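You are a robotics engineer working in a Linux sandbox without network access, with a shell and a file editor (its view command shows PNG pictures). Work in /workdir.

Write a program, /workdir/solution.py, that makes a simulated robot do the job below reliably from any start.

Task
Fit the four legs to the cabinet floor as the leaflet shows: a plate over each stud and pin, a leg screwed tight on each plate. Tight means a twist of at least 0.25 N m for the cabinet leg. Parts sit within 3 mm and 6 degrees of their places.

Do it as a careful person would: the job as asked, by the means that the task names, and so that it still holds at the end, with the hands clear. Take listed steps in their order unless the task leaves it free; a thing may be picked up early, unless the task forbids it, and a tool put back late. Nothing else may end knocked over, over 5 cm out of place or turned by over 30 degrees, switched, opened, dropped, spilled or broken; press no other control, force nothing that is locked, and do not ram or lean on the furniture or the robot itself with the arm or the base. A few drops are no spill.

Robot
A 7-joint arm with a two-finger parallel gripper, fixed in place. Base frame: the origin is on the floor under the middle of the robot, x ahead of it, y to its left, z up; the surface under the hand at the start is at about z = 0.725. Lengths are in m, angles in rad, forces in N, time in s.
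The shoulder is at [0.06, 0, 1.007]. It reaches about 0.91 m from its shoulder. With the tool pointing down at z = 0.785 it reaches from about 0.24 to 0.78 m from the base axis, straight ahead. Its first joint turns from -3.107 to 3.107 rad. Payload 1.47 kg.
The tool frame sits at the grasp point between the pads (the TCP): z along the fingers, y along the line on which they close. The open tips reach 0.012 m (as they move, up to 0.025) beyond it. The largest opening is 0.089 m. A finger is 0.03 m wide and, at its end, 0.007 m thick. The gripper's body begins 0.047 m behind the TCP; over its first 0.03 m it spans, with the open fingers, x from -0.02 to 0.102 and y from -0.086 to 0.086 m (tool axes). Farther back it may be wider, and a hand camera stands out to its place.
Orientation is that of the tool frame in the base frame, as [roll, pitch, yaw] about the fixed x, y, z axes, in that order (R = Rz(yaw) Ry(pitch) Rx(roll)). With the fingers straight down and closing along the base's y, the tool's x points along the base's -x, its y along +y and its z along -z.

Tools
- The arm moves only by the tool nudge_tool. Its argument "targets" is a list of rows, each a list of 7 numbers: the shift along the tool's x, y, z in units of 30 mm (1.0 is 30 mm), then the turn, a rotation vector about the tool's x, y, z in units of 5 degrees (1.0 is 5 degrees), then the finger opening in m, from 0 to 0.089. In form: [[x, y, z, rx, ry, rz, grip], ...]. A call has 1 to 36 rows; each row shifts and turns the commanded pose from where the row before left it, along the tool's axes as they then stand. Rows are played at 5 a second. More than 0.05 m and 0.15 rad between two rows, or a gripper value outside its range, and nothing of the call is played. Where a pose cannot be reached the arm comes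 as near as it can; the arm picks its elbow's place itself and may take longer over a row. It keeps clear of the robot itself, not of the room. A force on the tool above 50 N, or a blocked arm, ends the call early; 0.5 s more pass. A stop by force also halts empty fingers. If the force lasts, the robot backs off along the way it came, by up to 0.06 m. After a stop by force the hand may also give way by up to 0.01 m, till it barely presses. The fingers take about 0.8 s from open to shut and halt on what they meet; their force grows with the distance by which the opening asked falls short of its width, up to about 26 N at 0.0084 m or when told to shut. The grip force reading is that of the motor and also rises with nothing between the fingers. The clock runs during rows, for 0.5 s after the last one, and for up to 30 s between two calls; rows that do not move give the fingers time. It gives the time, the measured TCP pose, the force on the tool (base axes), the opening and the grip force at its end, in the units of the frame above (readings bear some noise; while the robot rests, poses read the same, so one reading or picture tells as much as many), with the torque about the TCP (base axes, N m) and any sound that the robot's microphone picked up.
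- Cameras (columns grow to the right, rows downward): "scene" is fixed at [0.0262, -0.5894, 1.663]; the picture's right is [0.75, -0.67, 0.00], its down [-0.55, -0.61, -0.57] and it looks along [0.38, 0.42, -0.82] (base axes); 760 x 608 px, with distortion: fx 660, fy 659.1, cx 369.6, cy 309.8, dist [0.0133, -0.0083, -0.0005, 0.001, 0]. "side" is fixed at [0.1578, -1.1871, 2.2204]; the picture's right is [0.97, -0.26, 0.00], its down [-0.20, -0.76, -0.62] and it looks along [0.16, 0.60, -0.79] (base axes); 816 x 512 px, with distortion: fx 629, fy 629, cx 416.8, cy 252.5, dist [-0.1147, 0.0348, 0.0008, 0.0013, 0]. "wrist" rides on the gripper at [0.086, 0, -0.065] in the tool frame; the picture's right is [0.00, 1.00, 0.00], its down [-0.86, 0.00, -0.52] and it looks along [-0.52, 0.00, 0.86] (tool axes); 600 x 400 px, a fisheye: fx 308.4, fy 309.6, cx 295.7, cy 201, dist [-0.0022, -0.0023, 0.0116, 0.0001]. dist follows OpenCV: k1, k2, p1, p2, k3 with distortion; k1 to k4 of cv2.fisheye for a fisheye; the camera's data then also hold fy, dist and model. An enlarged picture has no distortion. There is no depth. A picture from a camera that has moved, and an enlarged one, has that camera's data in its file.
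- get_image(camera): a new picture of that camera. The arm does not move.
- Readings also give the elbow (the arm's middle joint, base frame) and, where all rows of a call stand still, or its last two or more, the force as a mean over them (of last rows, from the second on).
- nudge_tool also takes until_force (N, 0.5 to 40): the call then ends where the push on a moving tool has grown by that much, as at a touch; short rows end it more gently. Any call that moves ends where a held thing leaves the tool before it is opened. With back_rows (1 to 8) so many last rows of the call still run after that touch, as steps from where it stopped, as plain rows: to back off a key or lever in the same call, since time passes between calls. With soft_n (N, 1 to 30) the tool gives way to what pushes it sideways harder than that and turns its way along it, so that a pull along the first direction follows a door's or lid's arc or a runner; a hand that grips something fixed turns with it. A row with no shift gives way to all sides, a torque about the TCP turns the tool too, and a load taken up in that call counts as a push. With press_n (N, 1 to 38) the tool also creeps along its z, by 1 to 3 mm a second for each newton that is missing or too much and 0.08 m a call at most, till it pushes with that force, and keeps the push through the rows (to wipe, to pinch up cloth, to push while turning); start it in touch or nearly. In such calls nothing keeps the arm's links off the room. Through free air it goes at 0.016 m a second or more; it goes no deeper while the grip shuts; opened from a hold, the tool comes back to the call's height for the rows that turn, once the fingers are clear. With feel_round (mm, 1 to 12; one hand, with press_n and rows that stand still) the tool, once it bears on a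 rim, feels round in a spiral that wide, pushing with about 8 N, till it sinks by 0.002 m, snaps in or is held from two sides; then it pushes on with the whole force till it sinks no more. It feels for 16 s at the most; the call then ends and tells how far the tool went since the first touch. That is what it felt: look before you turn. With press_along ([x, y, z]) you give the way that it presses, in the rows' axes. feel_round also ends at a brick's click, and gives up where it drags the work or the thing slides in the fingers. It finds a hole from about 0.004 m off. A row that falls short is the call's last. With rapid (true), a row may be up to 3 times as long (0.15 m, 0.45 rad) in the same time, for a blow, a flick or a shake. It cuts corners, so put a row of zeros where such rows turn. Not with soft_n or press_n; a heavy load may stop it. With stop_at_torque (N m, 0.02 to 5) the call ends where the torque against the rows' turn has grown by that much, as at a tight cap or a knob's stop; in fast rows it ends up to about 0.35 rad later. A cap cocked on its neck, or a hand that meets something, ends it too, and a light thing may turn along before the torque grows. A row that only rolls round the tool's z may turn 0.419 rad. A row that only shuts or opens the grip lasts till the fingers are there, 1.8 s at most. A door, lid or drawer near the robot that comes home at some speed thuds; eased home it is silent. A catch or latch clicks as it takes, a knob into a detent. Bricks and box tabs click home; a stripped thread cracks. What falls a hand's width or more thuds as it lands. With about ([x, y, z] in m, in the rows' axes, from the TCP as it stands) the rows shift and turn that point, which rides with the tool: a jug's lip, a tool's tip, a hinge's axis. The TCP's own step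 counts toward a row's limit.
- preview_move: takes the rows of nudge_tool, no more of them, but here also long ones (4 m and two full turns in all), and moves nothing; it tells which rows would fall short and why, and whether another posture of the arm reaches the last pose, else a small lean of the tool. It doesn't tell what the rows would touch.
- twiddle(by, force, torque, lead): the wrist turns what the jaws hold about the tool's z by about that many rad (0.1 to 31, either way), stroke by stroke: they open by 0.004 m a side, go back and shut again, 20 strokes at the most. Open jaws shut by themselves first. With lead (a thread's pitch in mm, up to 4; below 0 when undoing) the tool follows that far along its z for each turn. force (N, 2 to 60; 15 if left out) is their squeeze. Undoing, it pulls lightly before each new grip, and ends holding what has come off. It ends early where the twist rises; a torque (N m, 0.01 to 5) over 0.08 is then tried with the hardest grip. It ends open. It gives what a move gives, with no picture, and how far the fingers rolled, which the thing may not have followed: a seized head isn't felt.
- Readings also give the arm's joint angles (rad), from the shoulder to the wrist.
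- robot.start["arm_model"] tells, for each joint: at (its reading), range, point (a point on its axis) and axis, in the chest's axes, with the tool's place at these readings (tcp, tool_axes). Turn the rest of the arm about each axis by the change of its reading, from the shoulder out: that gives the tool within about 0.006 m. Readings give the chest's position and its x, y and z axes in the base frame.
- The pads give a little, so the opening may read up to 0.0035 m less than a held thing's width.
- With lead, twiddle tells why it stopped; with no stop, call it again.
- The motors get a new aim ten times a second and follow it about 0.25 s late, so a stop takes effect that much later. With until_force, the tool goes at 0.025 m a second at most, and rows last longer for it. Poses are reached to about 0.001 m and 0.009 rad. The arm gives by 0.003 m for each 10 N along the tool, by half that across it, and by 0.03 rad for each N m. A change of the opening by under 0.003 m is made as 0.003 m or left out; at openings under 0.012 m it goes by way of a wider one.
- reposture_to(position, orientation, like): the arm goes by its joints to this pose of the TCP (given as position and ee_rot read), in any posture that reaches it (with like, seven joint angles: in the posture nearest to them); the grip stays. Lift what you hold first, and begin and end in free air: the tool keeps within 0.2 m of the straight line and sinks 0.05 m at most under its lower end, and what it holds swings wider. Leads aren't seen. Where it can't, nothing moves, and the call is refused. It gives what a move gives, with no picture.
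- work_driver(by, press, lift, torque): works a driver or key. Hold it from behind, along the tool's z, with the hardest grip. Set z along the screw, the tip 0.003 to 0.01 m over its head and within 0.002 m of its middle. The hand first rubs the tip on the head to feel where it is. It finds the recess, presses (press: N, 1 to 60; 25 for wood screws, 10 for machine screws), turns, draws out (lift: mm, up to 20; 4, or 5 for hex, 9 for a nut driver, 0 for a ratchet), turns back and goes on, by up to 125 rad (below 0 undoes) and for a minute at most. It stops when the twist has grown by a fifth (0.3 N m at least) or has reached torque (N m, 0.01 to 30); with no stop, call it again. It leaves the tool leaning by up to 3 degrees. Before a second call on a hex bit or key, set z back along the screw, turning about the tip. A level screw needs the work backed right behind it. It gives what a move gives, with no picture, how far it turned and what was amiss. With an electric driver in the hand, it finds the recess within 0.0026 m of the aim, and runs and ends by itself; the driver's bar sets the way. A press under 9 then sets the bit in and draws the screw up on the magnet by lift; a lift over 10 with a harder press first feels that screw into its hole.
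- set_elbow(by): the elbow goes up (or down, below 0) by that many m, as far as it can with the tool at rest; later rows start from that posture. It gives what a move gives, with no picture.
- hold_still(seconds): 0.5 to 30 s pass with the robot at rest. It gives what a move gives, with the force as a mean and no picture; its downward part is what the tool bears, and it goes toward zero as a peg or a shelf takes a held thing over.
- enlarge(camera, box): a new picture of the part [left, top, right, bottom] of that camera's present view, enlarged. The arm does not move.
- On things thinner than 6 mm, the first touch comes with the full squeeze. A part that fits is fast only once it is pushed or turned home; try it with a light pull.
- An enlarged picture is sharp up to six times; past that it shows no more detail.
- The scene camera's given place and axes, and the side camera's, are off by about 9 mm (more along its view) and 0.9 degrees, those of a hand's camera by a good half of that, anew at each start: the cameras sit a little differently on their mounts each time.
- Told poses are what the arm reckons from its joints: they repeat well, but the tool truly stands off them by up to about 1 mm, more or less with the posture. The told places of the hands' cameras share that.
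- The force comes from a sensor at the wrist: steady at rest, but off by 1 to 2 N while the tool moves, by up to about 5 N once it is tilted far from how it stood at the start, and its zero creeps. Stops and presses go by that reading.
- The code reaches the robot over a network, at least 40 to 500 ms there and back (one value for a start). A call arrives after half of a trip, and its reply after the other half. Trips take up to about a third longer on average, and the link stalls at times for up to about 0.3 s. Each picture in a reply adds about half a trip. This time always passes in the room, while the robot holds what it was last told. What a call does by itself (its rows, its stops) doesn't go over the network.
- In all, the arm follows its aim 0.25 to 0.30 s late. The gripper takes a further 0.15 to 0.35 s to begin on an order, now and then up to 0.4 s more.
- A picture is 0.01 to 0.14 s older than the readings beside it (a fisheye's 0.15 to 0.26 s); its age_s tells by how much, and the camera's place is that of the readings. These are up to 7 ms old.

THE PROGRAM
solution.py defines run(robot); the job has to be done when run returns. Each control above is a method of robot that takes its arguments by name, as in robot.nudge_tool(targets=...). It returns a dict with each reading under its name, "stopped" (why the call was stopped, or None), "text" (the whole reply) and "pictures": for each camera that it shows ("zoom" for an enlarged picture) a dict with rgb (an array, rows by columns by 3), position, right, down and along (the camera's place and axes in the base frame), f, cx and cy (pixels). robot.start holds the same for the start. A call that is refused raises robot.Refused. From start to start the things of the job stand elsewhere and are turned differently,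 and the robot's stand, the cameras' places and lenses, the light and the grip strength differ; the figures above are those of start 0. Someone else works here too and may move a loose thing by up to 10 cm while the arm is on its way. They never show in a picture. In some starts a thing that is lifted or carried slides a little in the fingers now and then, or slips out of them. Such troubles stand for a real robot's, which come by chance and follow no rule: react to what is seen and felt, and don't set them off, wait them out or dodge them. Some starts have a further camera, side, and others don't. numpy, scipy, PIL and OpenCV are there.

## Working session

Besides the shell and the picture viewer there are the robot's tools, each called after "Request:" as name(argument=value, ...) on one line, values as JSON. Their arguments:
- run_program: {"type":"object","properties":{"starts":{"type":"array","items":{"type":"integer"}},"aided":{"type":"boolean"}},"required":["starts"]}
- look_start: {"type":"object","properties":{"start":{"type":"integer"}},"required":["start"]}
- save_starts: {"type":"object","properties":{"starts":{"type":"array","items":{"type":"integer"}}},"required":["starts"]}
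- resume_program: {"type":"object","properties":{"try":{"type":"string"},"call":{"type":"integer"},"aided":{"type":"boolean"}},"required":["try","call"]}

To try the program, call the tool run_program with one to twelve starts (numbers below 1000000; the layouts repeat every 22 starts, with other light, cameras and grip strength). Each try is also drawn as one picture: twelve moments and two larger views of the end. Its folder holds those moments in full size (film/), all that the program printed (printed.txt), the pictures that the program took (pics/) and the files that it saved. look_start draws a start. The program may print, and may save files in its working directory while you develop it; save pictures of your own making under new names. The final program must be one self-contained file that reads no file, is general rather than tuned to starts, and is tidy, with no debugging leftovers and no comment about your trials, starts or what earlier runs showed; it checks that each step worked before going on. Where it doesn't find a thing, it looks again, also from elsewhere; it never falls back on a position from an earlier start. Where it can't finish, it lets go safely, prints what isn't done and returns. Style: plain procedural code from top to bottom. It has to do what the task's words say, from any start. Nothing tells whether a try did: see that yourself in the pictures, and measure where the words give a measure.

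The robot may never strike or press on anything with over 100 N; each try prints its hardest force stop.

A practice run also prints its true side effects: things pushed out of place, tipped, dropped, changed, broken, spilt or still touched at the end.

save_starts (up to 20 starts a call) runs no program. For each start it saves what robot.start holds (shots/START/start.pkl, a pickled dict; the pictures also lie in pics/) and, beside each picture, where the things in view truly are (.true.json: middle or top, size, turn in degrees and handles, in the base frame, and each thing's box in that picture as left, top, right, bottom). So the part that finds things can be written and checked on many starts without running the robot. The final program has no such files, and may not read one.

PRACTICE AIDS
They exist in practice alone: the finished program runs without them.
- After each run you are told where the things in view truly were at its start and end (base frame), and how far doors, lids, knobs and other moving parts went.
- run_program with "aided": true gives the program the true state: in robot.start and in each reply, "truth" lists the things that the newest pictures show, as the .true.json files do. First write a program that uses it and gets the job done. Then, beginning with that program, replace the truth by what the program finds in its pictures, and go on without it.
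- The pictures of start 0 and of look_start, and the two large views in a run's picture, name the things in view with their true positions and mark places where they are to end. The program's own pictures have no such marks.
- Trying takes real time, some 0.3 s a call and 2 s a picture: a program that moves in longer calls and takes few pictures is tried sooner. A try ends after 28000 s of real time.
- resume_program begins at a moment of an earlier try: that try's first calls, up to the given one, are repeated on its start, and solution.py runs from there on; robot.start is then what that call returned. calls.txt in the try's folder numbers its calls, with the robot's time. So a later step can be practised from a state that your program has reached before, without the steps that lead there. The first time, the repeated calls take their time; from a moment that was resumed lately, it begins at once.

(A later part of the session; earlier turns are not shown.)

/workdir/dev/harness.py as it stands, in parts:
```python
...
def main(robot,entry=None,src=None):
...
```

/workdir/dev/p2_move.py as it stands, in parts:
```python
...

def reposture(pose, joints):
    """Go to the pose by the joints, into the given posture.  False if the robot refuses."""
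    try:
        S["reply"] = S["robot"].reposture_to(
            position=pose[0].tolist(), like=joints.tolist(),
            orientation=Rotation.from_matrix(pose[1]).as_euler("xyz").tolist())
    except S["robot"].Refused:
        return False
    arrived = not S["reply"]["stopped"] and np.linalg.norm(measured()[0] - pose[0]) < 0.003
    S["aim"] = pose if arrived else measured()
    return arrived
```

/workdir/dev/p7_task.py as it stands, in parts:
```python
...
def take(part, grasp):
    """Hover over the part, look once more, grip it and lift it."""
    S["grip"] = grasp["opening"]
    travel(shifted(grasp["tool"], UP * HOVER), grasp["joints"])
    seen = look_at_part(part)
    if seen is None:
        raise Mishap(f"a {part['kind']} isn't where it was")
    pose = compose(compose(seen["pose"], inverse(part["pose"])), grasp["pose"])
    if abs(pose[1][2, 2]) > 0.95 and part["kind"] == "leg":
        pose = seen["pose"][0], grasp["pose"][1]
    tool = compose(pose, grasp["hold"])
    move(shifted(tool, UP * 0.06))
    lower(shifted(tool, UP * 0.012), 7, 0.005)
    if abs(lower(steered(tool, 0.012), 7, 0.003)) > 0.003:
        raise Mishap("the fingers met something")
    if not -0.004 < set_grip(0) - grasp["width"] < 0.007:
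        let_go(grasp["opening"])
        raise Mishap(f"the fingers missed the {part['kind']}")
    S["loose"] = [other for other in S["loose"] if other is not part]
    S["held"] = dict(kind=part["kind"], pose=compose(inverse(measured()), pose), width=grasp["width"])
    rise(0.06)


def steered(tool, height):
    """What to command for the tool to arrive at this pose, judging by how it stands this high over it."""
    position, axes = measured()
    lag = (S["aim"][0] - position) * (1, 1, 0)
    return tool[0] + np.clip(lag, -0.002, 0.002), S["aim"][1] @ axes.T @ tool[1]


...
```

```bash
cd /workdir; cut -c1-260 runs/007_start12/notes.txt; cat dev/ds.py dev/sheet.py
```

```text
  #1 nudge_t target=25 t=6.1 p=[0.3948, 0.345, 1.0951] F=[-0.1, -0.3, 0.2] o=0.0888 q=[1.1, -0.4, -0.2, 2.3, -0.2, 0.7, 0.1]   (7s)
  #2 get_image  (1s)
  #3 nudge_t target=9 t=9.1 p=[0.5232, 0.1279, 1.0951] F=[-0.5, -0.1, 0.0] o=0.0888 q=[0.8, -0.4, -0.5, 2.3, -0.3, 0.7, 0.2]   (3s)
  #4 set_elb by=0.2 t=10.3 p=[0.5227, 0.1286, 1.095] F=[-0.5, 0.0, 0.2] o=0.0888 q=[0.4, -0.4, -0.2, 2.3, -0.1, 0.7, 0.1]  ['out of reach, approached as far as the arm can: row 1'] (1s)
  #5 get_image  (1s)
  #6 nudge_t target=9 t=13.1 p=[0.5228, -0.1284, 1.0946] F=[0.1, 0.5, -0.2] o=0.0888 q=[0.1, -0.4, -0.3, 2.3, -0.2, 0.7, 0.2]   (2s)
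  #7 get_image  (1s)
  #8 nudge_t target=9 t=15.9 p=[0.3949, -0.3439, 1.0942] F=[0.1, 0.8, -0.3] o=0.0888 q=[-0.2, -0.5, -0.5, 2.3, -0.4, 0.8, 0.3]   (4s)
  #9 set_elb by=0.2 t=17.1 p=[0.3948, -0.3442, 1.094] F=[0.0, -0.1, 0.3] o=0.0888 q=[-0.4, -0.4, -0.3, 2.3, -0.2, 0.7, 0.2]  ['out of reach, approached as far as the arm can: row 1'] (1s)
  #10 get_image  (1s)
  #11 nudge_t target=18 t=27.3 p=[0.5504, 0.1269, 0.9092] F=[0.2, 0.0, -0.4] o=0.0888 q=[0.2, -0.0, 0.1, 2.4, -0.0, 0.4, 0.0]   (9s)
  #12 enlarge box=[229, 134, 362, 267] (1s)
  #13 nudge_t target=7 t=29.9 p=[0.5961, 0.0655, 0.8532] F=[0.5, 0.2, 0.4] o=0.0888 q=[0.1, 0.4, 0.0, 1.9, 0.0, 0.9, -0.1]   (2s)
  #14 enlarge box=[105, 119, 268, 282] (1s)
  #15 nudge_t target=5 t=32.2 p=[0.5636, 0.2023, 0.8527] F=[-0.1, -0.4, 0.1] o=0.0888 q=[0.3, 0.4, 0.1, 1.9, -0.0, 0.9, 0.2]   (2s)
  #16 enlarge box=[323, 119, 486, 282] (1s)
  #17 nudge_t target=18 t=37.1 p=[0.5659, 0.1189, 0.8523] F=[0.5, 0.1, 0.1] o=0.0888 q=[0.4, 0.3, -0.2, 2.0, 0.1, 0.8, 1.8]   (3s)
  #18 enlarge box=[207, 112, 382, 287] (1s)
  #19 nudge_t target=10 t=40.5 p=[0.5471, 0.1386, 0.8516] F=[0.3, 0.3, 0.2] o=0.0888 q=[0.5, 0.2, -0.2, 2.3, -0.5, 0.4, 1.1]   (3s)
  #20 enlarge box=[209, 114, 382, 287] (1s)
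  #21 nudge_t target=19 t=45.7 p=[0.5608, 0.1419, 0.8532] F=[0.2, 0.4, 0.3] o=0.0888 q=[0.1, 0.3, 0.2, 2.0, -0.1, 0.8, -1.8]   (3s)
  #22 enlarge box=[208, 114, 381, 287] (1s)
[22 57s] solve_mount misfit 0.64 [565.4 122.4 743.4] rv[ 0.   0.  91.6] cpu0.0
[22 57s] solve_mount misfit 0.58 [565.5 122.4 743.6] rv[ 0.   0.  91.6] cpu0.0
[22 57s] calibrate True [-1.5  4.5  5.5 10.9 11.  -2.1] cpu2.2
[22 63s] survey panel [644.6 -70.6 743. ] rv[-0.   0.  91.2] leaflet [810.   5. 725.] rv[ 0.   0.  -3.4]
      plate [606.9 264.5 731. ] ax[79.1 61.2  0. ] s0.71
      plate [490.4 259.6 731. ] ax[-99.1 -13.5  -0. ] s0.67
      plate [ 640.6 -403.   731. ] ax[87.3 48.8 -0. ] s0.58
      plate [ 692.1 -566.5  731. ] ax[-98.9  14.5  -0. ] s0.52
      leg [ 510.1 -412.7  748.8] ax[ 71.9 -69.4   3.6] s0.69
      leg [ 516.3 -536.7  748.8] ax[-91.4  40.5   3.6] s0.60
      leg [676.8 378.3 748.8] ax[-78.9  61.3   3.6] s0.58
      leg [521.7 378.4 748.8] ax[-95.5 -29.5   3.6] s0.58 cpu5.9
[22 64s] next_move plate [606.9 264.5 731. ] ax[79.1 61.2  0. ] s0.71 -> station 0 [568.7 117.9 743. ] costs 0.8 1.0 w0.054 o0.078 z[   0.   -0. -100.] cpu0.2
[22 64s] > take
  #23 nudge_t target=36 t=60.6 p=[0.5851, 0.2237, 0.8427] F=[-0.9, -0.1, 0.3] o=0.0779 q=[0.6, 0.5, -0.3, 1.8, 0.2, 0.9, 1.5]   (13s)
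  #24 nudge_t target=14 t=64.1 p=[0.5943, 0.2556, 0.8384] F=[-0.1, -0.4, 0.1] o=0.0779 q=[0.8, 0.6, -0.5, 1.7, 0.3, 1.0, 2.7]   (3s)
  #25 set_elb by=0.2 t=65.2 p=[0.5942, 0.2557, 0.8385] F=[-0.1, -0.1, 0.0] o=0.0779 q=[0.7, 0.6, -0.3, 1.7, 0.2, 0.9, 2.8]  ['out of reach, approached as far as the arm can: row 1'] (1s)
  #26 get_image  (1s)
[26 81s] look_at_part plate [602.5 264.7 731. ] ax[78.3 62.2 -0. ] s0.82 found 0.87 cpu0.1
  #27 nudge_t target=2 t=66.6 p=[0.5898, 0.2555, 0.8087] F=[0.0, 0.8, 0.2] o=0.0779 q=[0.6, 0.6, -0.2, 1.7, 0.2, 0.9, 2.8]   (1s)
  #28 nudge_t target=10,until_=7 t=69.3 p=[0.5899, 0.2559, 0.7605] F=[0.1, 0.3, 0.1] o=0.0779 q=[0.6, 0.7, -0.2, 1.7, 0.2, 0.8, 2.8]   (2s)
[28 84s] lower left -1.3 xy [-0.5  0.9] F[0.1, 0.3, 0.1] cpu0.0
  #29 nudge_t target=5,until_=7 t=71.0 p=[0.5913, 0.2552, 0.749] F=[0.1, 0.0, 0.5] o=0.0779 q=[0.6, 0.7, -0.2, 1.7, 0.2, 0.7, 2.8]   (1s)
[29 86s] lower left -0.8 xy [0.4 1. ] F[0.1, 0.0, 0.5] cpu0.0
  #30 nudge_t target=2 t=73.2 p=[0.5914, 0.2551, 0.7492] F=[-0.1, 0.4, 0.8] o=0.0541 q=[0.6, 0.7, -0.2, 1.7, 0.2, 0.7, 2.8]   (2s)
  #31 nudge_t target=3 t=74.5 p=[0.5901, 0.2543, 0.8082] F=[0.0, 0.2, 0.4] o=0.0541 q=[0.7, 0.6, -0.2, 1.7, 0.2, 0.9, 2.8]   (2s)
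[31 89s] > mount
  #32 nudge_t target=9 t=77.0 p=[0.5673, 0.1771, 0.8114] F=[-0.1, 0.6, 0.0] o=0.0541 q=[0.4, 0.4, -0.1, 2.0, 0.1, 0.8, 1.8]   (3s)
  #33 enlarge box=[155, 0, 436, 280] (1s)
[33 93s] see_seat [566.  122.8 743. ] rv[-0.   0.  91.8] {'plate': np.float64(0.87), 'station': np.float64(0.73)} cpu0.1
  #34 nudge_t target=2 t=78.4 p=[0.5662, 0.1252, 0.8102] F=[-0.3, 0.2, -0.1] o=0.0541 q=[0.4, 0.4, -0.1, 2.0, 0.1, 0.7, 1.7]   (1s)
  #35 enlarge box=[148, 102, 446, 400] (1s)
[35 96s] look_in_hand True [-1.2 -0.8 23.9] x[-100.     0.2    0.6] z[  -0.6   -0.7 -100. ] found 0.84 reading [-0.4  1.2 -0.2] cpu0.1
  #36 nudge_t target=1 t=79.6 p=[0.5653, 0.1229, 0.8043] F=[0.2, 0.0, 0.0] o=0.0541 q=[0.4, 0.4, -0.1, 2.0, 0.1, 0.7, 1.7]   (1s)
  #37 nudge_t target=1 t=80.5 p=[0.5656, 0.1218, 0.7987] F=[0.6, -0.5, 0.4] o=0.0541 q=[0.4, 0.4, -0.1, 2.0, 0.1, 0.7, 1.7]   (1s)
  #38 nudge_t target=1 t=81.4 p=[0.5646, 0.1225, 0.7979] F=[0.2, -0.2, 0.1] o=0.0541 q=[0.4, 0.4, -0.1, 2.0, 0.1, 0.7, 1.7]   (1s)
  #39 nudge_t target=1 t=82.3 p=[0.5652, 0.1209, 0.7964] F=[0.1, 0.0, 0.5] o=0.0541 q=[0.4, 0.4, -0.1, 2.0, 0.1, 0.7, 1.7]   (1s)
  #40 nudge_t target=1 t=83.2 p=[0.5642, 0.1214, 0.7955] F=[0.1, 0.3, 0.1] o=0.0541 q=[0.4, 0.4, -0.1, 2.1, 0.1, 0.7, 1.7]   (1s)
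  #41 nudge_t target=1 t=84.1 p=[0.5659, 0.122, 0.7953] F=[0.0, 0.2, 0.1] o=0.0541 q=[0.4, 0.4, -0.1, 2.0, 0.1, 0.7, 1.7]   (1s)
[41 102s] centre_over part off [ 0.9  0.6 28.4] lag [-0.4 -1.4  1.6] cpu0.0
  #42 nudge_t target=35,until_=7 t=91.3 p=[0.5658, 0.1219, 0.7671] F=[-0.1, 0.2, 0.9] o=0.0541 q=[0.4, 0.5, -0.1, 2.0, 0.1, 0.6, 1.7] stopped in row 33: the force on the tool changed by as much as was asked; the commanded po  (9s)
[42 111s] lower left 4.2 xy [0.9 1.7] F[-0.1, 0.2, 0.9] cpu0.0
  #43 nudge_t target=2 t=92.8 p=[0.5658, 0.1219, 0.7671] F=[0.1, 0.1, 0.0] o=0.0736 q=[0.4, 0.5, -0.1, 2.0, 0.1, 0.6, 1.7]   (2s)
  #44 nudge_t target=2 t=93.9 p=[0.5651, 0.122, 0.8166] F=[0.3, 0.0, 0.6] o=0.0736 q=[0.4, 0.4, -0.1, 2.0, 0.1, 0.7, 1.7]   (1s)
  #45 nudge_t target=1 t=94.8 p=[0.5657, 0.1221, 0.8172] F=[0.4, 0.1, 0.5] o=0.0736 q=[0.4, 0.4, -0.1, 2.0, 0.1, 0.7, 1.7]   (1s)
  #46 enlarge box=[152, 87, 436, 371] (1s)
[46 116s] is_seated True 0.75 cpu0.1
[46 116s] PRINT plate 1 of 4 is fitted
[46 117s] next_move plate [490.4 259.6 731. ] ax[-99.1 -13.5  -0. ] s0.67 -> station 1 [709.9 125.8 743. ] costs 0.1 1.3 w0.054 o0.078 z[   0.    0. -100.] cpu0.2
[46 117s] > take
  #47 nudge_t target=16 t=99.2 p=[0.5061, 0.2635, 0.8403] F=[-0.1, -0.1, 0.1] o=0.0775 q=[0.4, 0.3, 0.2, 2.0, -0.1, 0.8, 0.5]   (5s)
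  #48 get_image  (1s)
[48 123s] look_at_part plate [486.8 260.9 731. ] ax[-99. -14.  -0.] s0.82 found 0.88 cpu0.1
  #49 nudge_t target=2 t=100.7 p=[0.5024, 0.265, 0.8097] F=[0.0, 0.3, 0.6] o=0.0775 q=[0.4, 0.4, 0.2, 2.0, -0.1, 0.7, 0.5]   (1s)
  #50 nudge_t target=10,until_=7 t=103.4 p=[0.5032, 0.265, 0.7617] F=[0.0, -0.1, 0.1] o=0.0775 q=[0.4, 0.5, 0.2, 2.1, -0.1, 0.6, 0.5]   (3s)
[50 127s] lower left -0.1 xy [1. 2.] F[0.0, -0.1, 0.1] cpu0.0
  #51 nudge_t target=5,until_=7 t=105.1 p=[0.5016, 0.2628, 0.7494] F=[0.4, -0.4, 0.7] o=0.0775 q=[0.4, 0.5, 0.2, 2.1, -0.1, 0.6, 0.5]   (2s)
[51 129s] lower left -0.4 xy [0.4 1.7] F[0.4, -0.4, 0.7] cpu0.0
  #52 nudge_t target=2 t=107.3 p=[0.5013, 0.2626, 0.7493] F=[0.2, -0.2, 0.2] o=0.0541 q=[0.4, 0.5, 0.2, 2.1, -0.1, 0.6, 0.5]   (4s)
  #53 nudge_t target=3 t=108.6 p=[0.5012, 0.2622, 0.8096] F=[0.1, 0.0, 0.0] o=0.0541 q=[0.4, 0.4, 0.2, 2.1, -0.1, 0.7, 0.5]   (2s)
[53 135s] > mount
  #54 nudge_t target=14 t=112.2 p=[0.7083, 0.1857, 0.8126] F=[0.0, 0.1, -0.1] o=0.0541 q=[0.4, 0.9, -0.2, 1.2, 0.2, 1.1, 1.8]   (7s)
  #55 enlarge box=[157, 0, 434, 277] (1s)
[55 143s] see_seat [710.  126.8 743. ] rv[-0.  0. 92.] {'plate': np.float64(0.88), 'station': np.float64(0.76), 'stud': np.float64(0.82)} cpu0.2
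  #56 nudge_t target=2 t=113.7 p=[0.7097, 0.1299, 0.8132] F=[0.2, 0.7, -0.1] o=0.0541 q=[0.3, 0.8, -0.2, 1.3, 0.2, 1.0, 1.7]   (2s)
  #57 enlarge box=[146, 102, 444, 400] (1s)
[57 146s] look_in_hand True [-1.3 -0.8 24.1] x[-100.     1.4    0.2] z[  -0.2   -0.2 -100. ] found 0.85 reading [0.1 0.4 1. ] cpu0.1
  #58 nudge_t target=1 t=115.0 p=[0.7091, 0.1272, 0.8064] F=[0.3, 0.1, 0.2] o=0.0541 q=[0.3, 0.8, -0.2, 1.3, 0.2, 1.0, 1.7]   (2s)
  #59 nudge_t target=1 t=115.9 p=[0.7088, 0.1271, 0.8001] F=[0.1, -0.2, 0.1] o=0.0541 q=[0.3, 0.8, -0.2, 1.3, 0.2, 1.0, 1.7]   (1s)
  #60 nudge_t target=1 t=116.8 p=[0.7095, 0.1257, 0.799] F=[-0.2, -0.1, 0.1] o=0.0541 q=[0.3, 0.9, -0.2, 1.3, 0.2, 1.0, 1.6]   (1s)
  #61 nudge_t target=1 t=117.9 p=[0.7092, 0.1254, 0.7977] F=[0.1, -0.3, -0.2] o=0.0541 q=[0.3, 0.9, -0.2, 1.3, 0.2, 1.0, 1.7]   (2s)
[61 153s] centre_over part off [ 0.  -0.2 30.6] lag [-0.1 -1.4  0.4] cpu0.0
  #62 nudge_t target=36,until_=7 t=125.9 p=[0.7098, 0.1259, 0.7671] F=[0.2, 0.2, 1.2] o=0.0541 q=[0.3, 0.9, -0.2, 1.3, 0.2, 1.0, 1.7] stopped in row 36: the force on the tool changed by as much as was asked; the commanded po  (13s)
[62 165s] lower left 4.0 xy [0.7 1.9] F[0.2, 0.2, 1.2] cpu0.0
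  #63 nudge_t target=2 t=127.5 p=[0.7096, 0.1259, 0.7671] F=[-0.2, 0.1, 0.4] o=0.0736 q=[0.3, 0.9, -0.2, 1.3, 0.2, 1.0, 1.7]   (2s)
  #64 nudge_t target=2 t=128.7 p=[0.7087, 0.126, 0.8171] F=[-0.1, 0.3, 0.9] o=0.0736 q=[0.3, 0.8, -0.2, 1.3, 0.2, 1.1, 1.7]   (1s)
  #65 nudge_t target=1 t=129.6 p=[0.7088, 0.1259, 0.817] F=[-0.1, 0.1, 0.5] o=0.0736 q=[0.3, 0.8, -0.2, 1.3, 0.2, 1.1, 1.7]   (1s)
  #66 enlarge box=[151, 89, 434, 372] (1s)
[66 171s] is_seated True 0.79 cpu0.1
[66 171s] PRINT plate 2 of 4 is fitted
[66 171s] END
import sys,os; sys.path.insert(0,'/workdir/dev'); sys.path.insert(0,'/workdir')
from rec import load; from mont import mont
import glob, numpy as np, cv2, time
np.set_printoptions(precision=4,suppress=True,linewidth=200)
for _f in sorted(glob.glob('/workdir/dev/p[0-9]_*.py')): exec(compile(open(_f).read(),_f,'exec'),globals())
STARTS=[0,1,2,3,5,8,11,12,13,15,16,17]
def views(d):
    L=load(d); S.update(reply=L[0][2],mount=np.zeros(6),mount_error=0.005,table=0.725); read_arm(L[0][2]); out=[]
    for i,(n,kw,r,t) in enumerate(L):
        if 'position' in r: S['reply']=r
        if i and r['pictures'] and kw.get('camera')=='wrist':
            v=view_of(list(r['pictures'].values())[0]); v['tag']=t; v['truth']=r.get('truth'); v['n']=i; out.append(v)
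    return L,out
def true_pose(t):
    c=np.array(t['centre']); a=np.radians(t['yaw']); R=turn(UP*a)
    if 'plate' in t['name']: return 'plate',(c-R@MIDDLE['plate'],R)
    if 'panel' in t['name']: return 'panel',(np.r_[c[:2],0.743],R)
    if t['name']=='cabinet leg':
        R=R@turn(-Y*np.radians(t['tilt'])); return 'leg',(c-R@MIDDLE['leg'],R)
    return None,None
def draw(v,items,crop=None,gamma=0.7):
    im=(255*(v['rgb']/255)**gamma).astype(np.uint8)[...,::-1].copy(); k=2 if im.shape[0]<=600 else 1
    im=cv2.resize(im,None,fx=k,fy=k,interpolation=cv2.INTER_CUBIC); allp=[]
    for kind,pose in items:
        P,N,_=outline(v,kind,pose)
        if not len(P): continue
        px=(project(v,P)+0.5)*k-0.5; allp.append(px)
        for p in px: cv2.circle(im,(int(p[0]*16),int(p[1]*16)),20,(0,0,255),-1,cv2.LINE_AA,4)
    if crop and allp:
        px=np.vstack(allp); a=np.maximum(px.min(0)-crop,0).astype(int); b=(px.max(0)+crop).astype(int); im=im[a[1]:b[1],a[0]:b[0]]
    return im
def calib(V):
    W=[v for v in V if v['tag']=='stud']; poses=[]
    for v in W:
        k,P=true_pose([t for t in v['truth'] if 'panel' in t['name']][0])
        u=P[1][:,0]*np.sign(P[1][1,0]); w=np.cross(UP,u); w*=np.sign(w[0])
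        st=(P[0]-0.19*u-0.072*w,turn(UP*bearing(-u)))
        poses.append(fit([v],'station',slide_to_edges(v,'station',st,0.02),np.array([.005,.005,.01,0,0,0.05]),0.001)[0])
    p,e=solve_mount(W,poses); W=[mounted(v) for v in W]
    F=[fit([v],'station',p,np.array([.005,.005,.005,0,0,0.05]),0.001) for v in W]
    p,e=solve_mount(W,[f[0] for f in F]); S['mount_error']=0
    V[:]=[mounted(v) for v in V]
    return p,e,st,F
def report(parts,truth):
    out=[]; T=[true_pose(t) for t in truth]
    for p in parts:
        k,P=min([t for t in T if t[0]==p['kind']],key=lambda t:gap(middle(*t),middle(p['kind'],p['pose'])))
        d=(middle(k,p['pose'])-middle(k,P))*1000; ax=0 if k=='plate' else 2
        a=np.degrees(np.arccos(np.clip(P[1][:,ax]@p['pose'][1][:,ax],-1,1)))
        out.append(f"{k[0]} {p['score']:.2f}/{p.get('m',0):.2f} d{np.hypot(*d[:2]):.0f} a{a:.0f}")
    return ' | '.join(out)
import sys; sys.path.insert(0,'/workdir/dev'); sys.path.insert(0,'/workdir')
from rec import load; from mont import mont; import cv2
d=sys.argv[1]; lo,hi=int(sys.argv[2]),int(sys.argv[3]); cols=int(sys.argv[4]) if len(sys.argv)>4 else 5; w=int(sys.argv[5]) if len(sys.argv)>5 else 340
ims=[]
for i,(n,kw,r,t) in enumerate(load(d)):
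    if i and r['pictures'] and lo<=i<=hi:
        im=list(r['pictures'].values())[0]['rgb'][...,::-1].copy(); cv2.putText(im,str(i),(5,30),0,1.1,(0,255,255),2); ims.append(im)
print(len(ims)); mont('/workdir/view/a.png',ims,cols,w,int(w*0.85))
```

```bash
cd /workdir; python - <<'E'
import re
p='dev/p2_move.py'; s=open(p).read()
s=s[:s.index("\n\ndef reposture")]+"\n"
open(p,'w').write(s)
p='dev/p7_task.py'; s=open(p).read()
s=s.replace("steered(tool, 0.012)","steered(tool)").replace("def steered(tool, height):","def steered(tool):").replace("judging by how it stands this high over it","judging by how it lags now")
open(p,'w').write(s)
E
tail -5 dev/p2_move.py; cat > solution.py <<'E'
import sys; sys.path.insert(0,'/workdir/dev')
import harness
def run(robot): harness.main(robot)
E
```

```text
def set_grip(opening):
    S["grip"] = float(min(opening, WIDE_OPEN))
    play([S["aim"]] * 2)
    return S["reply"]["opening"]
```

Request:
run_program(starts=[0,1,2,3,4,5,6,7,8,9,10,12])

```text
start 0: the program ran to its end; ended at 1452 s after 449 calls; force stops 0; side effects: none; picture: runs/008_start0/film.png
truly, at the start (base frame, m): cabinet floor panel middle [0.48, 0.01, 0.747], turned -90.0 degrees; leg plate middle [0.651, 0.293, 0.731], turned -1.0 degrees; leg plate middle [0.514, 0.366, 0.731], turned 56.0 degrees; leg plate middle [0.514, -0.316, 0.731], turned -122.0 degrees; leg plate middle [0.712, -0.262, 0.731], turned -133.0 degrees; cabinet leg middle [0.4, 0.436, 0.749], turned 103.0 degrees; cabinet leg middle [0.327, -0.408, 0.749], turned -129.0 degrees; cabinet leg middle [0.501, -0.499, 0.749], turned -101.0 degrees; cabinet leg middle [0.644, 0.422, 0.749], turned 162.0 degrees; leaflet middle [0.793, 0.023, 0.858], turned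 -88.0 degrees
truly, at the end (base frame, m): cabinet floor panel middle [0.479, 0.009, 0.747], turned -90.0 degrees; leg plate middle [0.552, 0.213, 0.749], turned 90.0 degrees; leg plate middle [0.408, 0.214, 0.749], turned 90.0 degrees; leg plate middle [0.55, -0.197, 0.749], turned -90.0 degrees; leg plate middle [0.406, -0.196, 0.749], turned -90.0 degrees; cabinet leg middle [0.408, 0.199, 0.805], turned 113.0 degrees; cabinet leg middle [0.406, -0.181, 0.805], turned 148.0 degrees; cabinet leg middle [0.55, -0.182, 0.805], turned -135.0 degrees; cabinet leg middle [0.552, 0.198, 0.805], turned -121.0 degrees; leaflet middle [0.793, 0.023, 0.858], turned -88.0 degrees
[30] the arm didn't get there; looking again
[70] plate 1 of 4 is fitted
[89] plate 2 of 4 is fitted
[107] plate 3 of 4 is fitted
[124] the arm didn't get there; looking again
[157] plate 4 of 4 is fitted
[197] leg 1 of 4 is fitted
[223] the leg didn't go over the stud; looking again
[254] the leg didn't go over the stud; looking again
[283] the leg didn't go over the stud; looking again
[312] the leg didn't go over the stud; looking again
[355] leg 2 of 4 is fitted
[408] leg 3 of 4 is fitted
[447] leg 4 of 4 is fitted

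start 1: the program ran to its end; ended at 915 s after 449 calls; force stops 0; side effects: none; picture: runs/008_start1/film.png
truly, at the start (base frame, m): cabinet floor panel middle [0.504, -0.025, 0.747], turned -91.0 degrees; leg plate middle [0.571, 0.29, 0.731], turned 96.0 degrees; leg plate middle [0.48, 0.277, 0.731], turned 7.0 degrees; leg plate middle [0.393, -0.335, 0.731], turned 108.0 degrees; leg plate middle [0.629, -0.402, 0.731], turned -38.0 degrees; cabinet leg middle [0.697, 0.403, 0.749], turned 49.0 degrees; cabinet leg middle [0.393, -0.492, 0.749], turned 121.0 degrees; cabinet leg middle [0.762, -0.405, 0.749], turned 123.0 degrees; cabinet leg middle [0.391, 0.337, 0.749], turned -123.0 degrees; leaflet middle [0.804, 0.099, 0.858], turned -103.0 degrees
truly, at the end (base frame, m): cabinet floor panel middle [0.504, -0.025, 0.747], turned -91.0 degrees; leg plate middle [0.579, 0.178, 0.749], turned 89.0 degrees; leg plate middle [0.435, 0.181, 0.749], turned 89.0 degrees; leg plate middle [0.43, -0.23, 0.749], turned -91.0 degrees; leg plate middle [0.574, -0.232, 0.749], turned -91.0 degrees; cabinet leg middle [0.697, 0.403, 0.749], turned 49.0 degrees; cabinet leg middle [0.393, -0.492, 0.749], turned 121.0 degrees; cabinet leg middle [0.541, -0.155, 0.793], turned -17.0 degrees; cabinet leg middle [0.421, 0.325, 0.775], turned -29.0 degrees
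[51] plate 1 of 4 is fitted
[84] plate 2 of 4 is fitted
[85] the arm didn't get there; looking again
[118] plate 3 of 4 is fitted
[140] plate 4 of 4 is fitted
[157] a leg isn't where it was; looking again
[187] the arm didn't get there; looking again
[258] the leg didn't go over the stud; looking again
[307] the leg didn't go over the stud; looking again
[328] a leg isn't where it was; looking again
[342] a leg isn't where it was; looking again
[354] a leg isn't where it was; looking again
[367] a leg isn't where it was; looking again
[409] the leg didn't go over the stud; looking again
[449] Not done: 4 of the 4 legs aren't fitted.

start 2: the program ran to its end; ended at 1422 s after 489 calls; force stops 0; side effects: none; picture: runs/008_start2/film.png
truly, at the start (base frame, m): cabinet floor panel middle [0.52, 0.021, 0.747], turned -91.0 degrees; leg plate middle [0.706, 0.3, 0.731], turned -72.0 degrees; leg plate middle [0.382, 0.346, 0.731], turned -145.0 degrees; leg plate middle [0.493, -0.296, 0.731], turned -158.0 degrees; leg plate middle [0.718, -0.349, 0.731], turned 109.0 degrees; cabinet leg middle [0.538, 0.348, 0.749], turned -77.0 degrees; cabinet leg middle [0.599, -0.271, 0.749], turned 166.0 degrees; cabinet leg middle [0.4, -0.433, 0.749], turned 128.0 degrees; cabinet leg middle [0.707, 0.112, 0.749], turned -91.0 degrees
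truly, at the end (base frame, m): cabinet floor panel middle [0.518, 0.023, 0.747], turned -91.0 degrees; leg plate middle [0.593, 0.226, 0.749], turned 88.0 degrees; leg plate middle [0.449, 0.229, 0.749], turned 88.0 degrees; leg plate middle [0.442, -0.181, 0.749], turned -91.0 degrees; leg plate middle [0.586, -0.184, 0.749], turned -91.0 degrees; cabinet leg middle [0.593, 0.211, 0.805], turned 108.0 degrees; cabinet leg middle [0.586, -0.169, 0.805], turned 37.0 degrees; cabinet leg middle [0.442, -0.166, 0.805], turned 59.0 degrees; cabinet leg middle [0.449, 0.214, 0.805], turned -26.0 degrees; leaflet middle [0.861, -0.034, 0.858], turned -94.0 degrees
[99] plate 1 of 4 is fitted
[121] plate 2 of 4 is fitted
[143] plate 3 of 4 is fitted
[150] the fingers missed the plate; looking again
[183] a plate slipped out of the fingers; looking again
[216] plate 4 of 4 is fitted
[274] leg 1 of 4 is fitted
[299] the leg didn't go over the stud; looking again
[329] the leg didn't go over the stud; looking again
[374] leg 2 of 4 is fitted
[414] leg 3 of 4 is fitted
[438] a leg slipped out of the fingers; looking again
[487] leg 4 of 4 is fitted

start 3: the program ran to its end; ended at 379 s after 171 calls; force stops 0; side effects: none; picture: runs/008_start3/film.png
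truly, at the start (base frame, m): cabinet floor panel middle [0.487, -0.021, 0.747], turned -82.0 degrees; leg plate middle [0.7, 0.252, 0.731], turned 170.0 degrees; leg plate middle [0.429, 0.281, 0.731], turned -176.0 degrees; leg plate middle [0.385, -0.399, 0.731], turned 30.0 degrees; leg plate middle [0.575, -0.346, 0.731], turned -159.0 degrees; cabinet leg middle [0.433, 0.414, 0.749], turned 89.0 degrees; cabinet leg middle [0.555, -0.5, 0.749], turned -51.0 degrees; cabinet leg middle [0.729, -0.354, 0.749], turned 167.0 degrees; cabinet leg middle [0.57, 0.398, 0.749], turned 93.0 degrees; leaflet middle [0.784, -0.038, 0.858], turned -83.0 degrees
truly, at the end (base frame, m): cabinet floor panel middle [0.487, -0.021, 0.747], turned -82.0 degrees; leg plate middle [0.7, 0.252, 0.731], turned 170.0 degrees; leg plate middle [0.529, 0.192, 0.749], turned 98.0 degrees; leg plate middle [0.385, -0.399, 0.731], turned 30.0 degrees; leg plate middle [0.586, -0.214, 0.749], turned -82.0 degrees; cabinet leg middle [0.433, 0.414, 0.749], turned 89.0 degrees; cabinet leg middle [0.555, -0.5, 0.749], turned -51.0 degrees; cabinet leg middle [0.729, -0.354, 0.749], turned 167.0 degrees; cabinet leg middle [0.57, 0.398, 0.749], turned 93.0 degrees
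[43] plate 1 of 4 is fitted
[78] plate 2 of 4 is fitted
[79] the arm didn't get there; looking again
[89] there is no clear way; looking again
[99] there is no clear way; looking again
[109] there is no clear way; looking again
[119] there is no clear way; looking again
[129] there is no clear way; looking again
[139] there is no clear way; looking again
[149] there is no clear way; looking again
[159] there is no clear way; looking again
[171] Not done: 2 of the 4 plates aren't fitted.
[171] Not done: 4 of the 4 legs aren't fitted.

start 4: the program ran to its end; ended at 1835 s after 1140 calls; force stops 0; side effects: none; picture: runs/008_start4/film.png
truly, at the start (base frame, m): cabinet floor panel middle [0.499, -0.014, 0.747], turned -92.0 degrees; leg plate middle [0.756, 0.158, 0.731], turned 9.0 degrees; leg plate middle [0.475, 0.429, 0.731], turned 156.0 degrees; leg plate middle [0.389, -0.328, 0.731], turned 61.0 degrees; leg plate middle [0.501, -0.35, 0.731], turned -172.0 degrees; cabinet leg middle [0.495, 0.296, 0.749], turned -163.0 degrees; cabinet leg middle [0.465, -0.462, 0.749], turned 107.0 degrees; cabinet leg middle [0.7, -0.466, 0.749], turned 159.0 degrees; cabinet leg middle [0.603, 0.342, 0.749], turned -84.0 degrees
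truly, at the end (base frame, m): cabinet floor panel middle [0.465, -0.012, 0.747], turned -84.0 degrees; leg plate middle [0.516, 0.199, 0.749], turned 96.0 degrees; leg plate middle [0.373, 0.184, 0.749], turned 96.0 degrees; leg plate middle [0.413, -0.224, 0.749], turned -84.0 degrees; leg plate middle [0.556, -0.21, 0.749], turned -84.0 degrees; cabinet leg middle [0.458, 0.157, 0.793], turned -15.0 degrees; cabinet leg middle [0.475, -0.175, 0.793], turned -112.0 degrees; cabinet leg middle [0.528, -0.138, 0.793], turned -53.0 degrees; cabinet leg middle [0.456, 0.272, 0.775], turned -10.0 degrees
[42] plate 1 of 4 is fitted
[77] plate 2 of 4 is fitted
[86] a plate slipped out of the fingers; looking again
[176] the plate didn't go over the stud; looking again
[274] the plate didn't go over the stud; looking again
[347] plate 3 of 4 is fitted
[348] the arm didn't get there; looking again
[379] plate 4 of 4 is fitted
[465] the leg didn't go over the stud; looking again
[502] the stud isn't where it was; looking again
[601] the leg didn't go over the stud; looking again
[737] the leg didn't go over the stud; looking again
[832] the leg didn't go over the stud; looking again
[858] the arm didn't get there; looking again
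[983] the leg didn't go over the stud; looking again
[1023] the arm didn't get there; looking again
[1100] the leg didn't go over the stud; looking again
[1140] Not done: 4 of the 4 legs aren't fitted.

start 5: the program ran to its end; ended at 1237 s after 336 calls; force stops 0; side effects: none; picture: runs/008_start5/film.png
truly, at the start (base frame, m): cabinet floor panel middle [0.561, -0.093, 0.747], turned 91.0 degrees; leg plate middle [0.524, 0.237, 0.731], turned -34.0 degrees; leg plate middle [0.389, 0.219, 0.731], turned -161.0 degrees; leg plate middle [0.41, -0.478, 0.731], turned -97.0 degrees; leg plate middle [0.644, -0.536, 0.731], turned -88.0 degrees; cabinet leg middle [0.45, 0.379, 0.749], turned 84.0 degrees; cabinet leg middle [0.528, -0.475, 0.749], turned 122.0 degrees; cabinet leg middle [0.373, -0.323, 0.749], turned -60.0 degrees; cabinet leg middle [0.579, 0.416, 0.749], turned 50.0 degrees
truly, at the end (base frame, m): cabinet floor panel middle [0.56, -0.092, 0.747], turned 91.0 degrees; leg plate middle [0.483, 0.111, 0.749], turned 91.0 degrees; leg plate middle [0.627, 0.114, 0.749], turned 91.0 degrees; leg plate middle [0.493, -0.299, 0.749], turned -88.0 degrees; leg plate middle [0.637, -0.296, 0.749], turned -89.0 degrees; cabinet leg middle [0.484, 0.096, 0.805], turned -90.0 degrees; cabinet leg middle [0.637, -0.281, 0.805], turned 107.0 degrees; cabinet leg middle [0.493, -0.284, 0.805], turned -46.0 degrees; cabinet leg middle [0.628, 0.099, 0.805], turned 102.0 degrees; leaflet middle [0.851, -0.136, 0.858], turned -85.0 degrees
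[42] plate 1 of 4 is fitted
[65] plate 2 of 4 is fitted
[87] plate 3 of 4 is fitted
[127] plate 4 of 4 is fitted
[165] leg 1 of 4 is fitted
[220] leg 2 of 4 is fitted
[259] leg 3 of 4 is fitted
[280] a leg slipped out of the fingers; looking again
[334] leg 4 of 4 is fitted

start 6: the program ran to its end; ended at 1164 s after 355 calls; force stops 0; side effects: none; picture: runs/008_start6/film.png
truly, at the start (base frame, m): cabinet floor panel middle [0.514, 0.002, 0.747], turned -87.0 degrees; leg plate middle [0.502, 0.536, 0.731], turned 26.0 degrees; leg plate middle [0.419, 0.332, 0.731], turned 168.0 degrees; leg plate middle [0.457, -0.308, 0.731], turned -156.0 degrees; leg plate middle [0.616, -0.306, 0.731], turned 180.0 degrees; cabinet leg middle [0.617, 0.325, 0.749], turned 135.0 degrees; cabinet leg middle [0.54, -0.485, 0.749], turned -85.0 degrees; cabinet leg middle [0.668, -0.462, 0.749], turned -153.0 degrees; cabinet leg middle [0.655, 0.506, 0.749], turned -176.0 degrees
truly, at the end (base frame, m): cabinet floor panel middle [0.514, 0.0, 0.747], turned -88.0 degrees; leg plate middle [0.577, 0.208, 0.749], turned 92.0 degrees; leg plate middle [0.433, 0.202, 0.749], turned 92.0 degrees; leg plate middle [0.451, -0.208, 0.749], turned -87.0 degrees; leg plate middle [0.594, -0.202, 0.749], turned -87.0 degrees; cabinet leg middle [0.578, 0.193, 0.805], turned -86.0 degrees; cabinet leg middle [0.45, -0.193, 0.805], turned 0.0 degrees; cabinet leg middle [0.594, -0.187, 0.805], turned 78.0 degrees; cabinet leg middle [0.434, 0.187, 0.805], turned -108.0 degrees
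[40] plate 1 of 4 is fitted
[63] plate 2 of 4 is fitted
[95] plate 3 of 4 is fitted
[97] the arm didn't get there; looking again
[132] plate 4 of 4 is fitted
[173] leg 1 of 4 is fitted
[228] leg 2 of 4 is fitted
[236] the fingers missed the leg; looking again
[297] leg 3 of 4 is fitted
[353] leg 4 of 4 is fitted

start 7: the program ran to its end; ended at 1752 s after 743 calls; force stops 0; side effects: none; picture: runs/008_start7/film.png
truly, at the start (base frame, m): cabinet floor panel middle [0.523, 0.002, 0.747], turned -84.0 degrees; leg plate middle [0.452, 0.46, 0.731], turned -97.0 degrees; leg plate middle [0.553, 0.315, 0.731], turned 175.0 degrees; leg plate middle [0.326, -0.303, 0.731], turned 169.0 degrees; leg plate middle [0.665, -0.343, 0.731], turned -74.0 degrees; cabinet leg middle [0.312, 0.374, 0.749], turned -134.0 degrees; cabinet leg middle [0.438, -0.434, 0.749], turned 134.0 degrees; cabinet leg middle [0.532, -0.314, 0.749], turned 18.0 degrees; cabinet leg middle [0.557, 0.431, 0.749], turned -142.0 degrees; leaflet middle [0.81, -0.021, 0.858], turned -83.0 degrees
truly, at the end (base frame, m): cabinet floor panel middle [0.52, 0.003, 0.747], turned -84.0 degrees; leg plate middle [0.428, 0.2, 0.749], turned 96.0 degrees; leg plate middle [0.571, 0.214, 0.749], turned 96.0 degrees; leg plate middle [0.468, -0.208, 0.749], turned -84.0 degrees; leg plate middle [0.612, -0.194, 0.749], turned -84.0 degrees; cabinet leg middle [0.429, 0.185, 0.805], turned -110.0 degrees; cabinet leg middle [0.61, -0.179, 0.805], turned 17.0 degrees; cabinet leg middle [0.467, -0.193, 0.805], turned -108.0 degrees; cabinet leg middle [0.572, 0.111, 0.793], turned 176.0 degrees
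[43] plate 1 of 4 is fitted
[63] plate 2 of 4 is fitted
[85] plate 3 of 4 is fitted
[86] the arm didn't get there; looking again
[119] plate 4 of 4 is fitted
[162] leg 1 of 4 is fitted
[179] a leg isn't where it was; looking again
[204] the leg didn't go over the stud; looking again
[282] the leg didn't go over the stud; looking again
[317] the leg didn't go over the stud; looking again
[391] leg 2 of 4 is fitted
[393] a leg isn't where it was; looking again
[406] a leg isn't where it was; looking again
[489] leg 3 of 4 is fitted
[489] no leg can be seen and taken; looking again
[517] no leg can be seen and taken; looking again
[547] no leg can be seen and taken; looking again
[578] no leg can be seen and taken; looking again
[609] no leg can be seen and taken; looking again
[639] no leg can be seen and taken; looking again
[670] no leg can be seen and taken; looking again
[691] the leg didn't go over the stud; looking again
[714] a leg isn't where it was; looking again
[743] Not done: 1 of the 4 legs aren't fitted.

start 8: the program ran to its end; ended at 1241 s after 617 calls; force stops 0; side effects: none; picture: runs/008_start8/film.png
truly, at the start (base frame, m): cabinet floor panel middle [0.539, 0.125, 0.747], turned -85.0 degrees; leg plate middle [0.401, 0.435, 0.731], turned -142.0 degrees; leg plate middle [0.35, 0.553, 0.731], turned 174.0 degrees; leg plate middle [0.323, -0.089, 0.731], turned 172.0 degrees; leg plate middle [0.709, -0.196, 0.731], turned 16.0 degrees; cabinet leg middle [0.463, 0.586, 0.749], turned -98.0 degrees; cabinet leg middle [0.713, -0.314, 0.749], turned -51.0 degrees; cabinet leg middle [0.526, -0.222, 0.749], turned 151.0 degrees; cabinet leg middle [0.569, 0.533, 0.749], turned 105.0 degrees
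truly, at the end (base frame, m): cabinet floor panel middle [0.539, 0.125, 0.747], turned -85.0 degrees; leg plate middle [0.449, 0.323, 0.749], turned 95.0 degrees; leg plate middle [0.592, 0.336, 0.749], turned 97.0 degrees; leg plate middle [0.485, -0.086, 0.749], turned -84.0 degrees; leg plate middle [0.629, -0.073, 0.749], turned -84.0 degrees; cabinet leg middle [0.571, 0.217, 0.793], turned -24.0 degrees; cabinet leg middle [0.564, -0.059, 0.793], turned 144.0 degrees; cabinet leg middle [0.516, -0.008, 0.793], turned -60.0 degrees; cabinet leg middle [0.539, 0.283, 0.793], turned 38.0 degrees
[64] plate 1 of 4 is fitted
[65] the arm didn't get there; looking again
[109] plate 2 of 4 is fitted
[145] plate 3 of 4 is fitted
[146] the arm didn't get there; looking again
[195] plate 4 of 4 is fitted
[221] the leg didn't go over the stud; looking again
[283] the leg didn't go over the stud; looking again
[344] the leg didn't go over the stud; looking again
[380] the arm didn't get there; looking again
[403] the leg didn't go over the stud; looking again
[482] the leg didn't go over the stud; looking again
[525] no leg can be seen and taken; looking again
[555] no leg can be seen and taken; looking again
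[585] no leg can be seen and taken; looking again
[617] Not done: 4 of the 4 legs aren't fitted.

start 9: the program ran to its end; ended at 1415 s after 446 calls; force stops 0; side effects: none; picture: runs/008_start9/film.png
truly, at the start (base frame, m): cabinet floor panel middle [0.45, 0.044, 0.747], turned -90.0 degrees; leg plate middle [0.656, 0.394, 0.731], turned 117.0 degrees; leg plate middle [0.637, 0.243, 0.731], turned -106.0 degrees; leg plate middle [0.526, -0.304, 0.731], turned -24.0 degrees; leg plate middle [0.642, -0.313, 0.731], turned 72.0 degrees; cabinet leg middle [0.508, 0.38, 0.749], turned 50.0 degrees; cabinet leg middle [0.425, -0.473, 0.749], turned 145.0 degrees; cabinet leg middle [0.364, -0.292, 0.749], turned 98.0 degrees; cabinet leg middle [0.502, 0.549, 0.749], turned 75.0 degrees; leaflet middle [0.82, 0.017, 0.858], turned -85.0 degrees
truly, at the end (base frame, m): cabinet floor panel middle [0.448, 0.047, 0.747], turned -91.0 degrees; leg plate middle [0.378, 0.253, 0.749], turned 90.0 degrees; leg plate middle [0.522, 0.252, 0.749], turned 89.0 degrees; leg plate middle [0.518, -0.16, 0.749], turned -90.0 degrees; leg plate middle [0.374, -0.157, 0.749], turned -91.0 degrees; cabinet leg middle [0.522, 0.236, 0.805], turned 172.0 degrees; cabinet leg middle [0.518, -0.144, 0.805], turned 64.0 degrees; cabinet leg middle [0.374, -0.142, 0.805], turned -74.0 degrees; cabinet leg middle [0.378, 0.238, 0.805], turned 155.0 degrees; leaflet middle [0.82, 0.017, 0.858], turned -85.0 degrees
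[44] plate 1 of 4 is fitted
[45] the arm didn't get there; looking again
[78] plate 2 of 4 is fitted
[99] plate 3 of 4 is fitted
[122] plate 4 of 4 is fitted
[164] leg 1 of 4 is fitted
[190] the leg didn't go over the stud; looking again
[219] the leg didn't go over the stud; looking again
[263] leg 2 of 4 is fitted
[288] the leg didn't go over the stud; looking again
[331] leg 3 of 4 is fitted
[372] the leg didn't go over the stud; looking again
[401] the leg didn't go over the stud; looking again
[444] leg 4 of 4 is fitted

start 10: the program ran to its end; ended at 1326 s after 395 calls; force stops 0; side effects: none; picture: runs/008_start10/film.png
truly, at the start (base frame, m): cabinet floor panel middle [0.448, -0.038, 0.747], turned -93.0 degrees; leg plate middle [0.654, 0.25, 0.731], turned 176.0 degrees; leg plate middle [0.34, 0.282, 0.731], turned 163.0 degrees; leg plate middle [0.354, -0.351, 0.731], turned -165.0 degrees; leg plate middle [0.473, -0.384, 0.731], turned 9.0 degrees; cabinet leg middle [0.553, 0.331, 0.749], turned 65.0 degrees; cabinet leg middle [0.357, -0.532, 0.749], turned -98.0 degrees; cabinet leg middle [0.602, -0.474, 0.749], turned -127.0 degrees; cabinet leg middle [0.718, 0.41, 0.749], turned 175.0 degrees; leaflet middle [0.725, -0.083, 0.858], turned -93.0 degrees
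truly, at the end (base frame, m): cabinet floor panel middle [0.448, -0.039, 0.747], turned -93.0 degrees; leg plate middle [0.531, 0.162, 0.749], turned 87.0 degrees; leg plate middle [0.386, 0.169, 0.749], turned 87.0 degrees; leg plate middle [0.365, -0.24, 0.749], turned -93.0 degrees; leg plate middle [0.509, -0.248, 0.749], turned -93.0 degrees; cabinet leg middle [0.386, 0.154, 0.805], turned 44.0 degrees; cabinet leg middle [0.366, -0.225, 0.805], turned -125.0 degrees; cabinet leg middle [0.51, -0.233, 0.805], turned 86.0 degrees; cabinet leg middle [0.53, 0.147, 0.805], turned -63.0 degrees; leaflet middle [0.725, -0.083, 0.858], turned -93.0 degrees
[31] a plate slipped out of the fingers; looking again
[65] plate 1 of 4 is fitted
[100] plate 2 of 4 is fitted
[124] plate 3 of 4 is fitted
[146] plate 4 of 4 is fitted
[172] the leg didn't go over the stud; looking again
[251] leg 1 of 4 is fitted
[291] leg 2 of 4 is fitted
[346] leg 3 of 4 is fitted
[346] no leg can be seen and taken; looking again
[393] leg 4 of 4 is fitted

start 12: the program ran to its end; ended at 1194 s after 370 calls; force stops 0; side effects: none; picture: runs/008_start12/film.png
truly, at the start (base frame, m): cabinet floor panel middle [0.642, -0.066, 0.747], turned 91.0 degrees; leg plate middle [0.603, 0.264, 0.731], turned 38.0 degrees; leg plate middle [0.487, 0.259, 0.731], turned -172.0 degrees; leg plate middle [0.689, -0.56, 0.731], turned 174.0 degrees; leg plate middle [0.639, -0.399, 0.731], turned 29.0 degrees; cabinet leg middle [0.519, 0.378, 0.749], turned 17.0 degrees; cabinet leg middle [0.509, -0.408, 0.749], turned 136.0 degrees; cabinet leg middle [0.516, -0.532, 0.749], turned -24.0 degrees; cabinet leg middle [0.672, 0.377, 0.749], turned -38.0 degrees
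truly, at the end (base frame, m): cabinet floor panel middle [0.638, -0.064, 0.747], turned 90.0 degrees; leg plate middle [0.564, 0.141, 0.749], turned 90.0 degrees; leg plate middle [0.708, 0.142, 0.749], turned 91.0 degrees; leg plate middle [0.712, -0.269, 0.749], turned -90.0 degrees; leg plate middle [0.568, -0.27, 0.749], turned -88.0 degrees; cabinet leg middle [0.709, 0.126, 0.805], turned -2.0 degrees; cabinet leg middle [0.568, -0.255, 0.805], turned 24.0 degrees; cabinet leg middle [0.712, -0.254, 0.805], turned -141.0 degrees; cabinet leg middle [0.565, 0.125, 0.805], turned -93.0 degrees; leaflet middle [0.901, 0.002, 0.858], turned -92.0 degrees
[46] plate 1 of 4 is fitted
[54] a plate slipped out of the fingers; looking again
[88] plate 2 of 4 is fitted
[110] plate 3 of 4 is fitted
[148] plate 4 of 4 is fitted
[202] leg 1 of 4 is fitted
[210] a leg slipped out of the fingers; looking again
[246] the leg didn't go over the stud; looking again
[291] leg 2 of 4 is fitted
[328] leg 3 of 4 is fitted
[368] leg 4 of 4 is fitted
```

```bash
cd /workdir; for s in 0 1 3 4 6 7 8 9; do echo "== $s"; grep -B3 "didn't get there" runs/008_start$s/notes.txt | grep -v PRINT | cut -c1-330 | grep '#' | grep -v enlarge; done
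```

```text
== 0
  #29 nudge_t target=3 t=75.6 p=[0.6353, 0.2935, 0.8111] F=[-0.5, 0.1, -0.5] o=0.0539 q=[0.5, 0.8, -0.1, 1.4, 0.1, 1.0, -2.7]   (2s)
  #30 nudge_t target=36 t=83.7 p=[0.5746, 0.2675, 0.815] F=[-0.5, 0.3, -0.2] o=0.0539 q=[1.1, 0.7, -0.8, 1.7, 0.6, 1.0, 0.5]   (11s)
  #123 nudge_t target=36 t=285.0 p=[0.6682, -0.2609, 0.8418] F=[-0.1, 0.4, 0.1] o=0.0777 q=[-0.4, 0.8, 0.1, 1.3, -0.0, 1.1, -0.1]   (7s)
  #124 nudge_t target=2 t=286.3 p=[0.6676, -0.2624, 0.8406] F=[-0.5, 0.3, -0.1] o=0.0777 q=[-0.5, 0.8, 0.1, 1.3, -0.1, 1.1, -0.4]   (1s)
== 1
  #85 nudge_t target=19 t=157.8 p=[0.4032, -0.3528, 0.8375] F=[0.2, 0.2, -0.2] o=0.0777 q=[-0.2, 0.3, -0.6, 2.1, 0.2, 0.8, 0.3]   (4s)
  #187 nudge_t target=23 t=367.2 p=[0.755, -0.3958, 0.8478] F=[-0.4, -0.5, -0.8] o=0.0585 q=[-0.5, 1.1, 0.2, 0.8, -0.5, 0.8, -2.4]   (13s)
== 3
  #79 nudge_t target=31 t=143.5 p=[0.7125, 0.2366, 0.9585] F=[-0.3, 0.1, -0.7] o=0.0677 q=[0.3, 1.1, 0.1, 0.3, -0.1, 1.7, 0.7]  ['out of reach, approached as far as the arm can: row 28 (row 28: the arm is stretched; short by 0.015 m and 0.07 rad)'] (7s)
== 4
  #348 nudge_t target=9 t=571.4 p=[0.4955, 0.4247, 0.8387] F=[-0.7, -0.3, 0.6] o=0.0776 q=[0.5, 0.6, 0.4, 1.6, -0.3, 1.0, 1.4]   (2s)
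  #857 nudge_t target=2 t=1292.6 p=[0.4344, 0.1051, 0.8957] F=[-1.2, 0.8, 0.1] o=0.0493 q=[-0.2, -0.2, 0.4, 2.4, 0.1, 0.9, 1.3]   (2s)
  #858 nudge_t target=34 t=1300.1 p=[0.3862, 0.1071, 0.8818] F=[-0.8, 0.7, -0.2] o=0.0493 q=[0.2, -0.3, 0.1, 2.6, 0.0, 0.8, -1.4]   (14s)
  #1022 nudge_t target=3 t=1592.1 p=[0.4126, 0.1127, 0.8956] F=[-1.5, 0.6, 0.2] o=0.0496 q=[-0.1, -0.3, 0.4, 2.5, 0.1, 0.9, 1.8]   (1s)
  #1023 nudge_t target=36 t=1600.0 p=[0.4291, 0.156, 0.8852] F=[-1.6, 0.4, 0.5] o=0.0493 q=[0.3, -0.1, 0.1, 2.4, 0.0, 0.8, -1.5]   (7s)
== 6
  #96 nudge_t target=36 t=174.3 p=[0.4657, 0.3799, 0.8264] F=[0.1, 0.1, -0.3] o=0.0775 q=[0.4, 0.5, 0.4, 1.9, -0.3, 0.8, -0.4]   (6s)
  #97 nudge_t target=28 t=180.6 p=[0.49, 0.5287, 0.8366] F=[0.1, -0.1, 0.0] o=0.0775 q=[0.5, 1.0, 0.7, 1.1, -0.6, 1.3, -2.4]   (7s)
== 7
  #86 nudge_t target=23 t=164.0 p=[0.4574, 0.4775, 0.8386] F=[-0.4, 0.0, 0.2] o=0.0776 q=[0.6, 0.7, 0.4, 1.5, -0.3, 1.0, -0.4]   (6s)
== 8
  #65 nudge_t target=19 t=145.8 p=[0.6938, -0.2038, 0.836] F=[0.3, 0.2, 0.5] o=0.0775 q=[-0.1, 0.9, -0.4, 1.2, 0.3, 1.1, 2.4]   (4s)
  #146 nudge_t target=26 t=301.3 p=[0.3643, 0.5504, 0.8339] F=[0.9, 0.0, 0.8] o=0.0775 q=[0.8, 0.7, 0.3, 1.5, -0.3, 1.0, 1.3]   (4s)
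  #380 nudge_t target=35 t=781.2 p=[0.4632, 0.5746, 0.8461] F=[0.6, -0.1, 0.0] o=0.0587 q=[0.7, 1.0, 0.5, 0.9, -0.4, 1.2, -0.3]   (14s)
== 9
  #45 nudge_t target=18 t=110.3 p=[0.5157, -0.2974, 0.8361] F=[0.2, 0.1, -0.1] o=0.0774 q=[0.2, 0.6, -0.9, 1.9, 0.6, 1.0, 2.6]   (4s)
```

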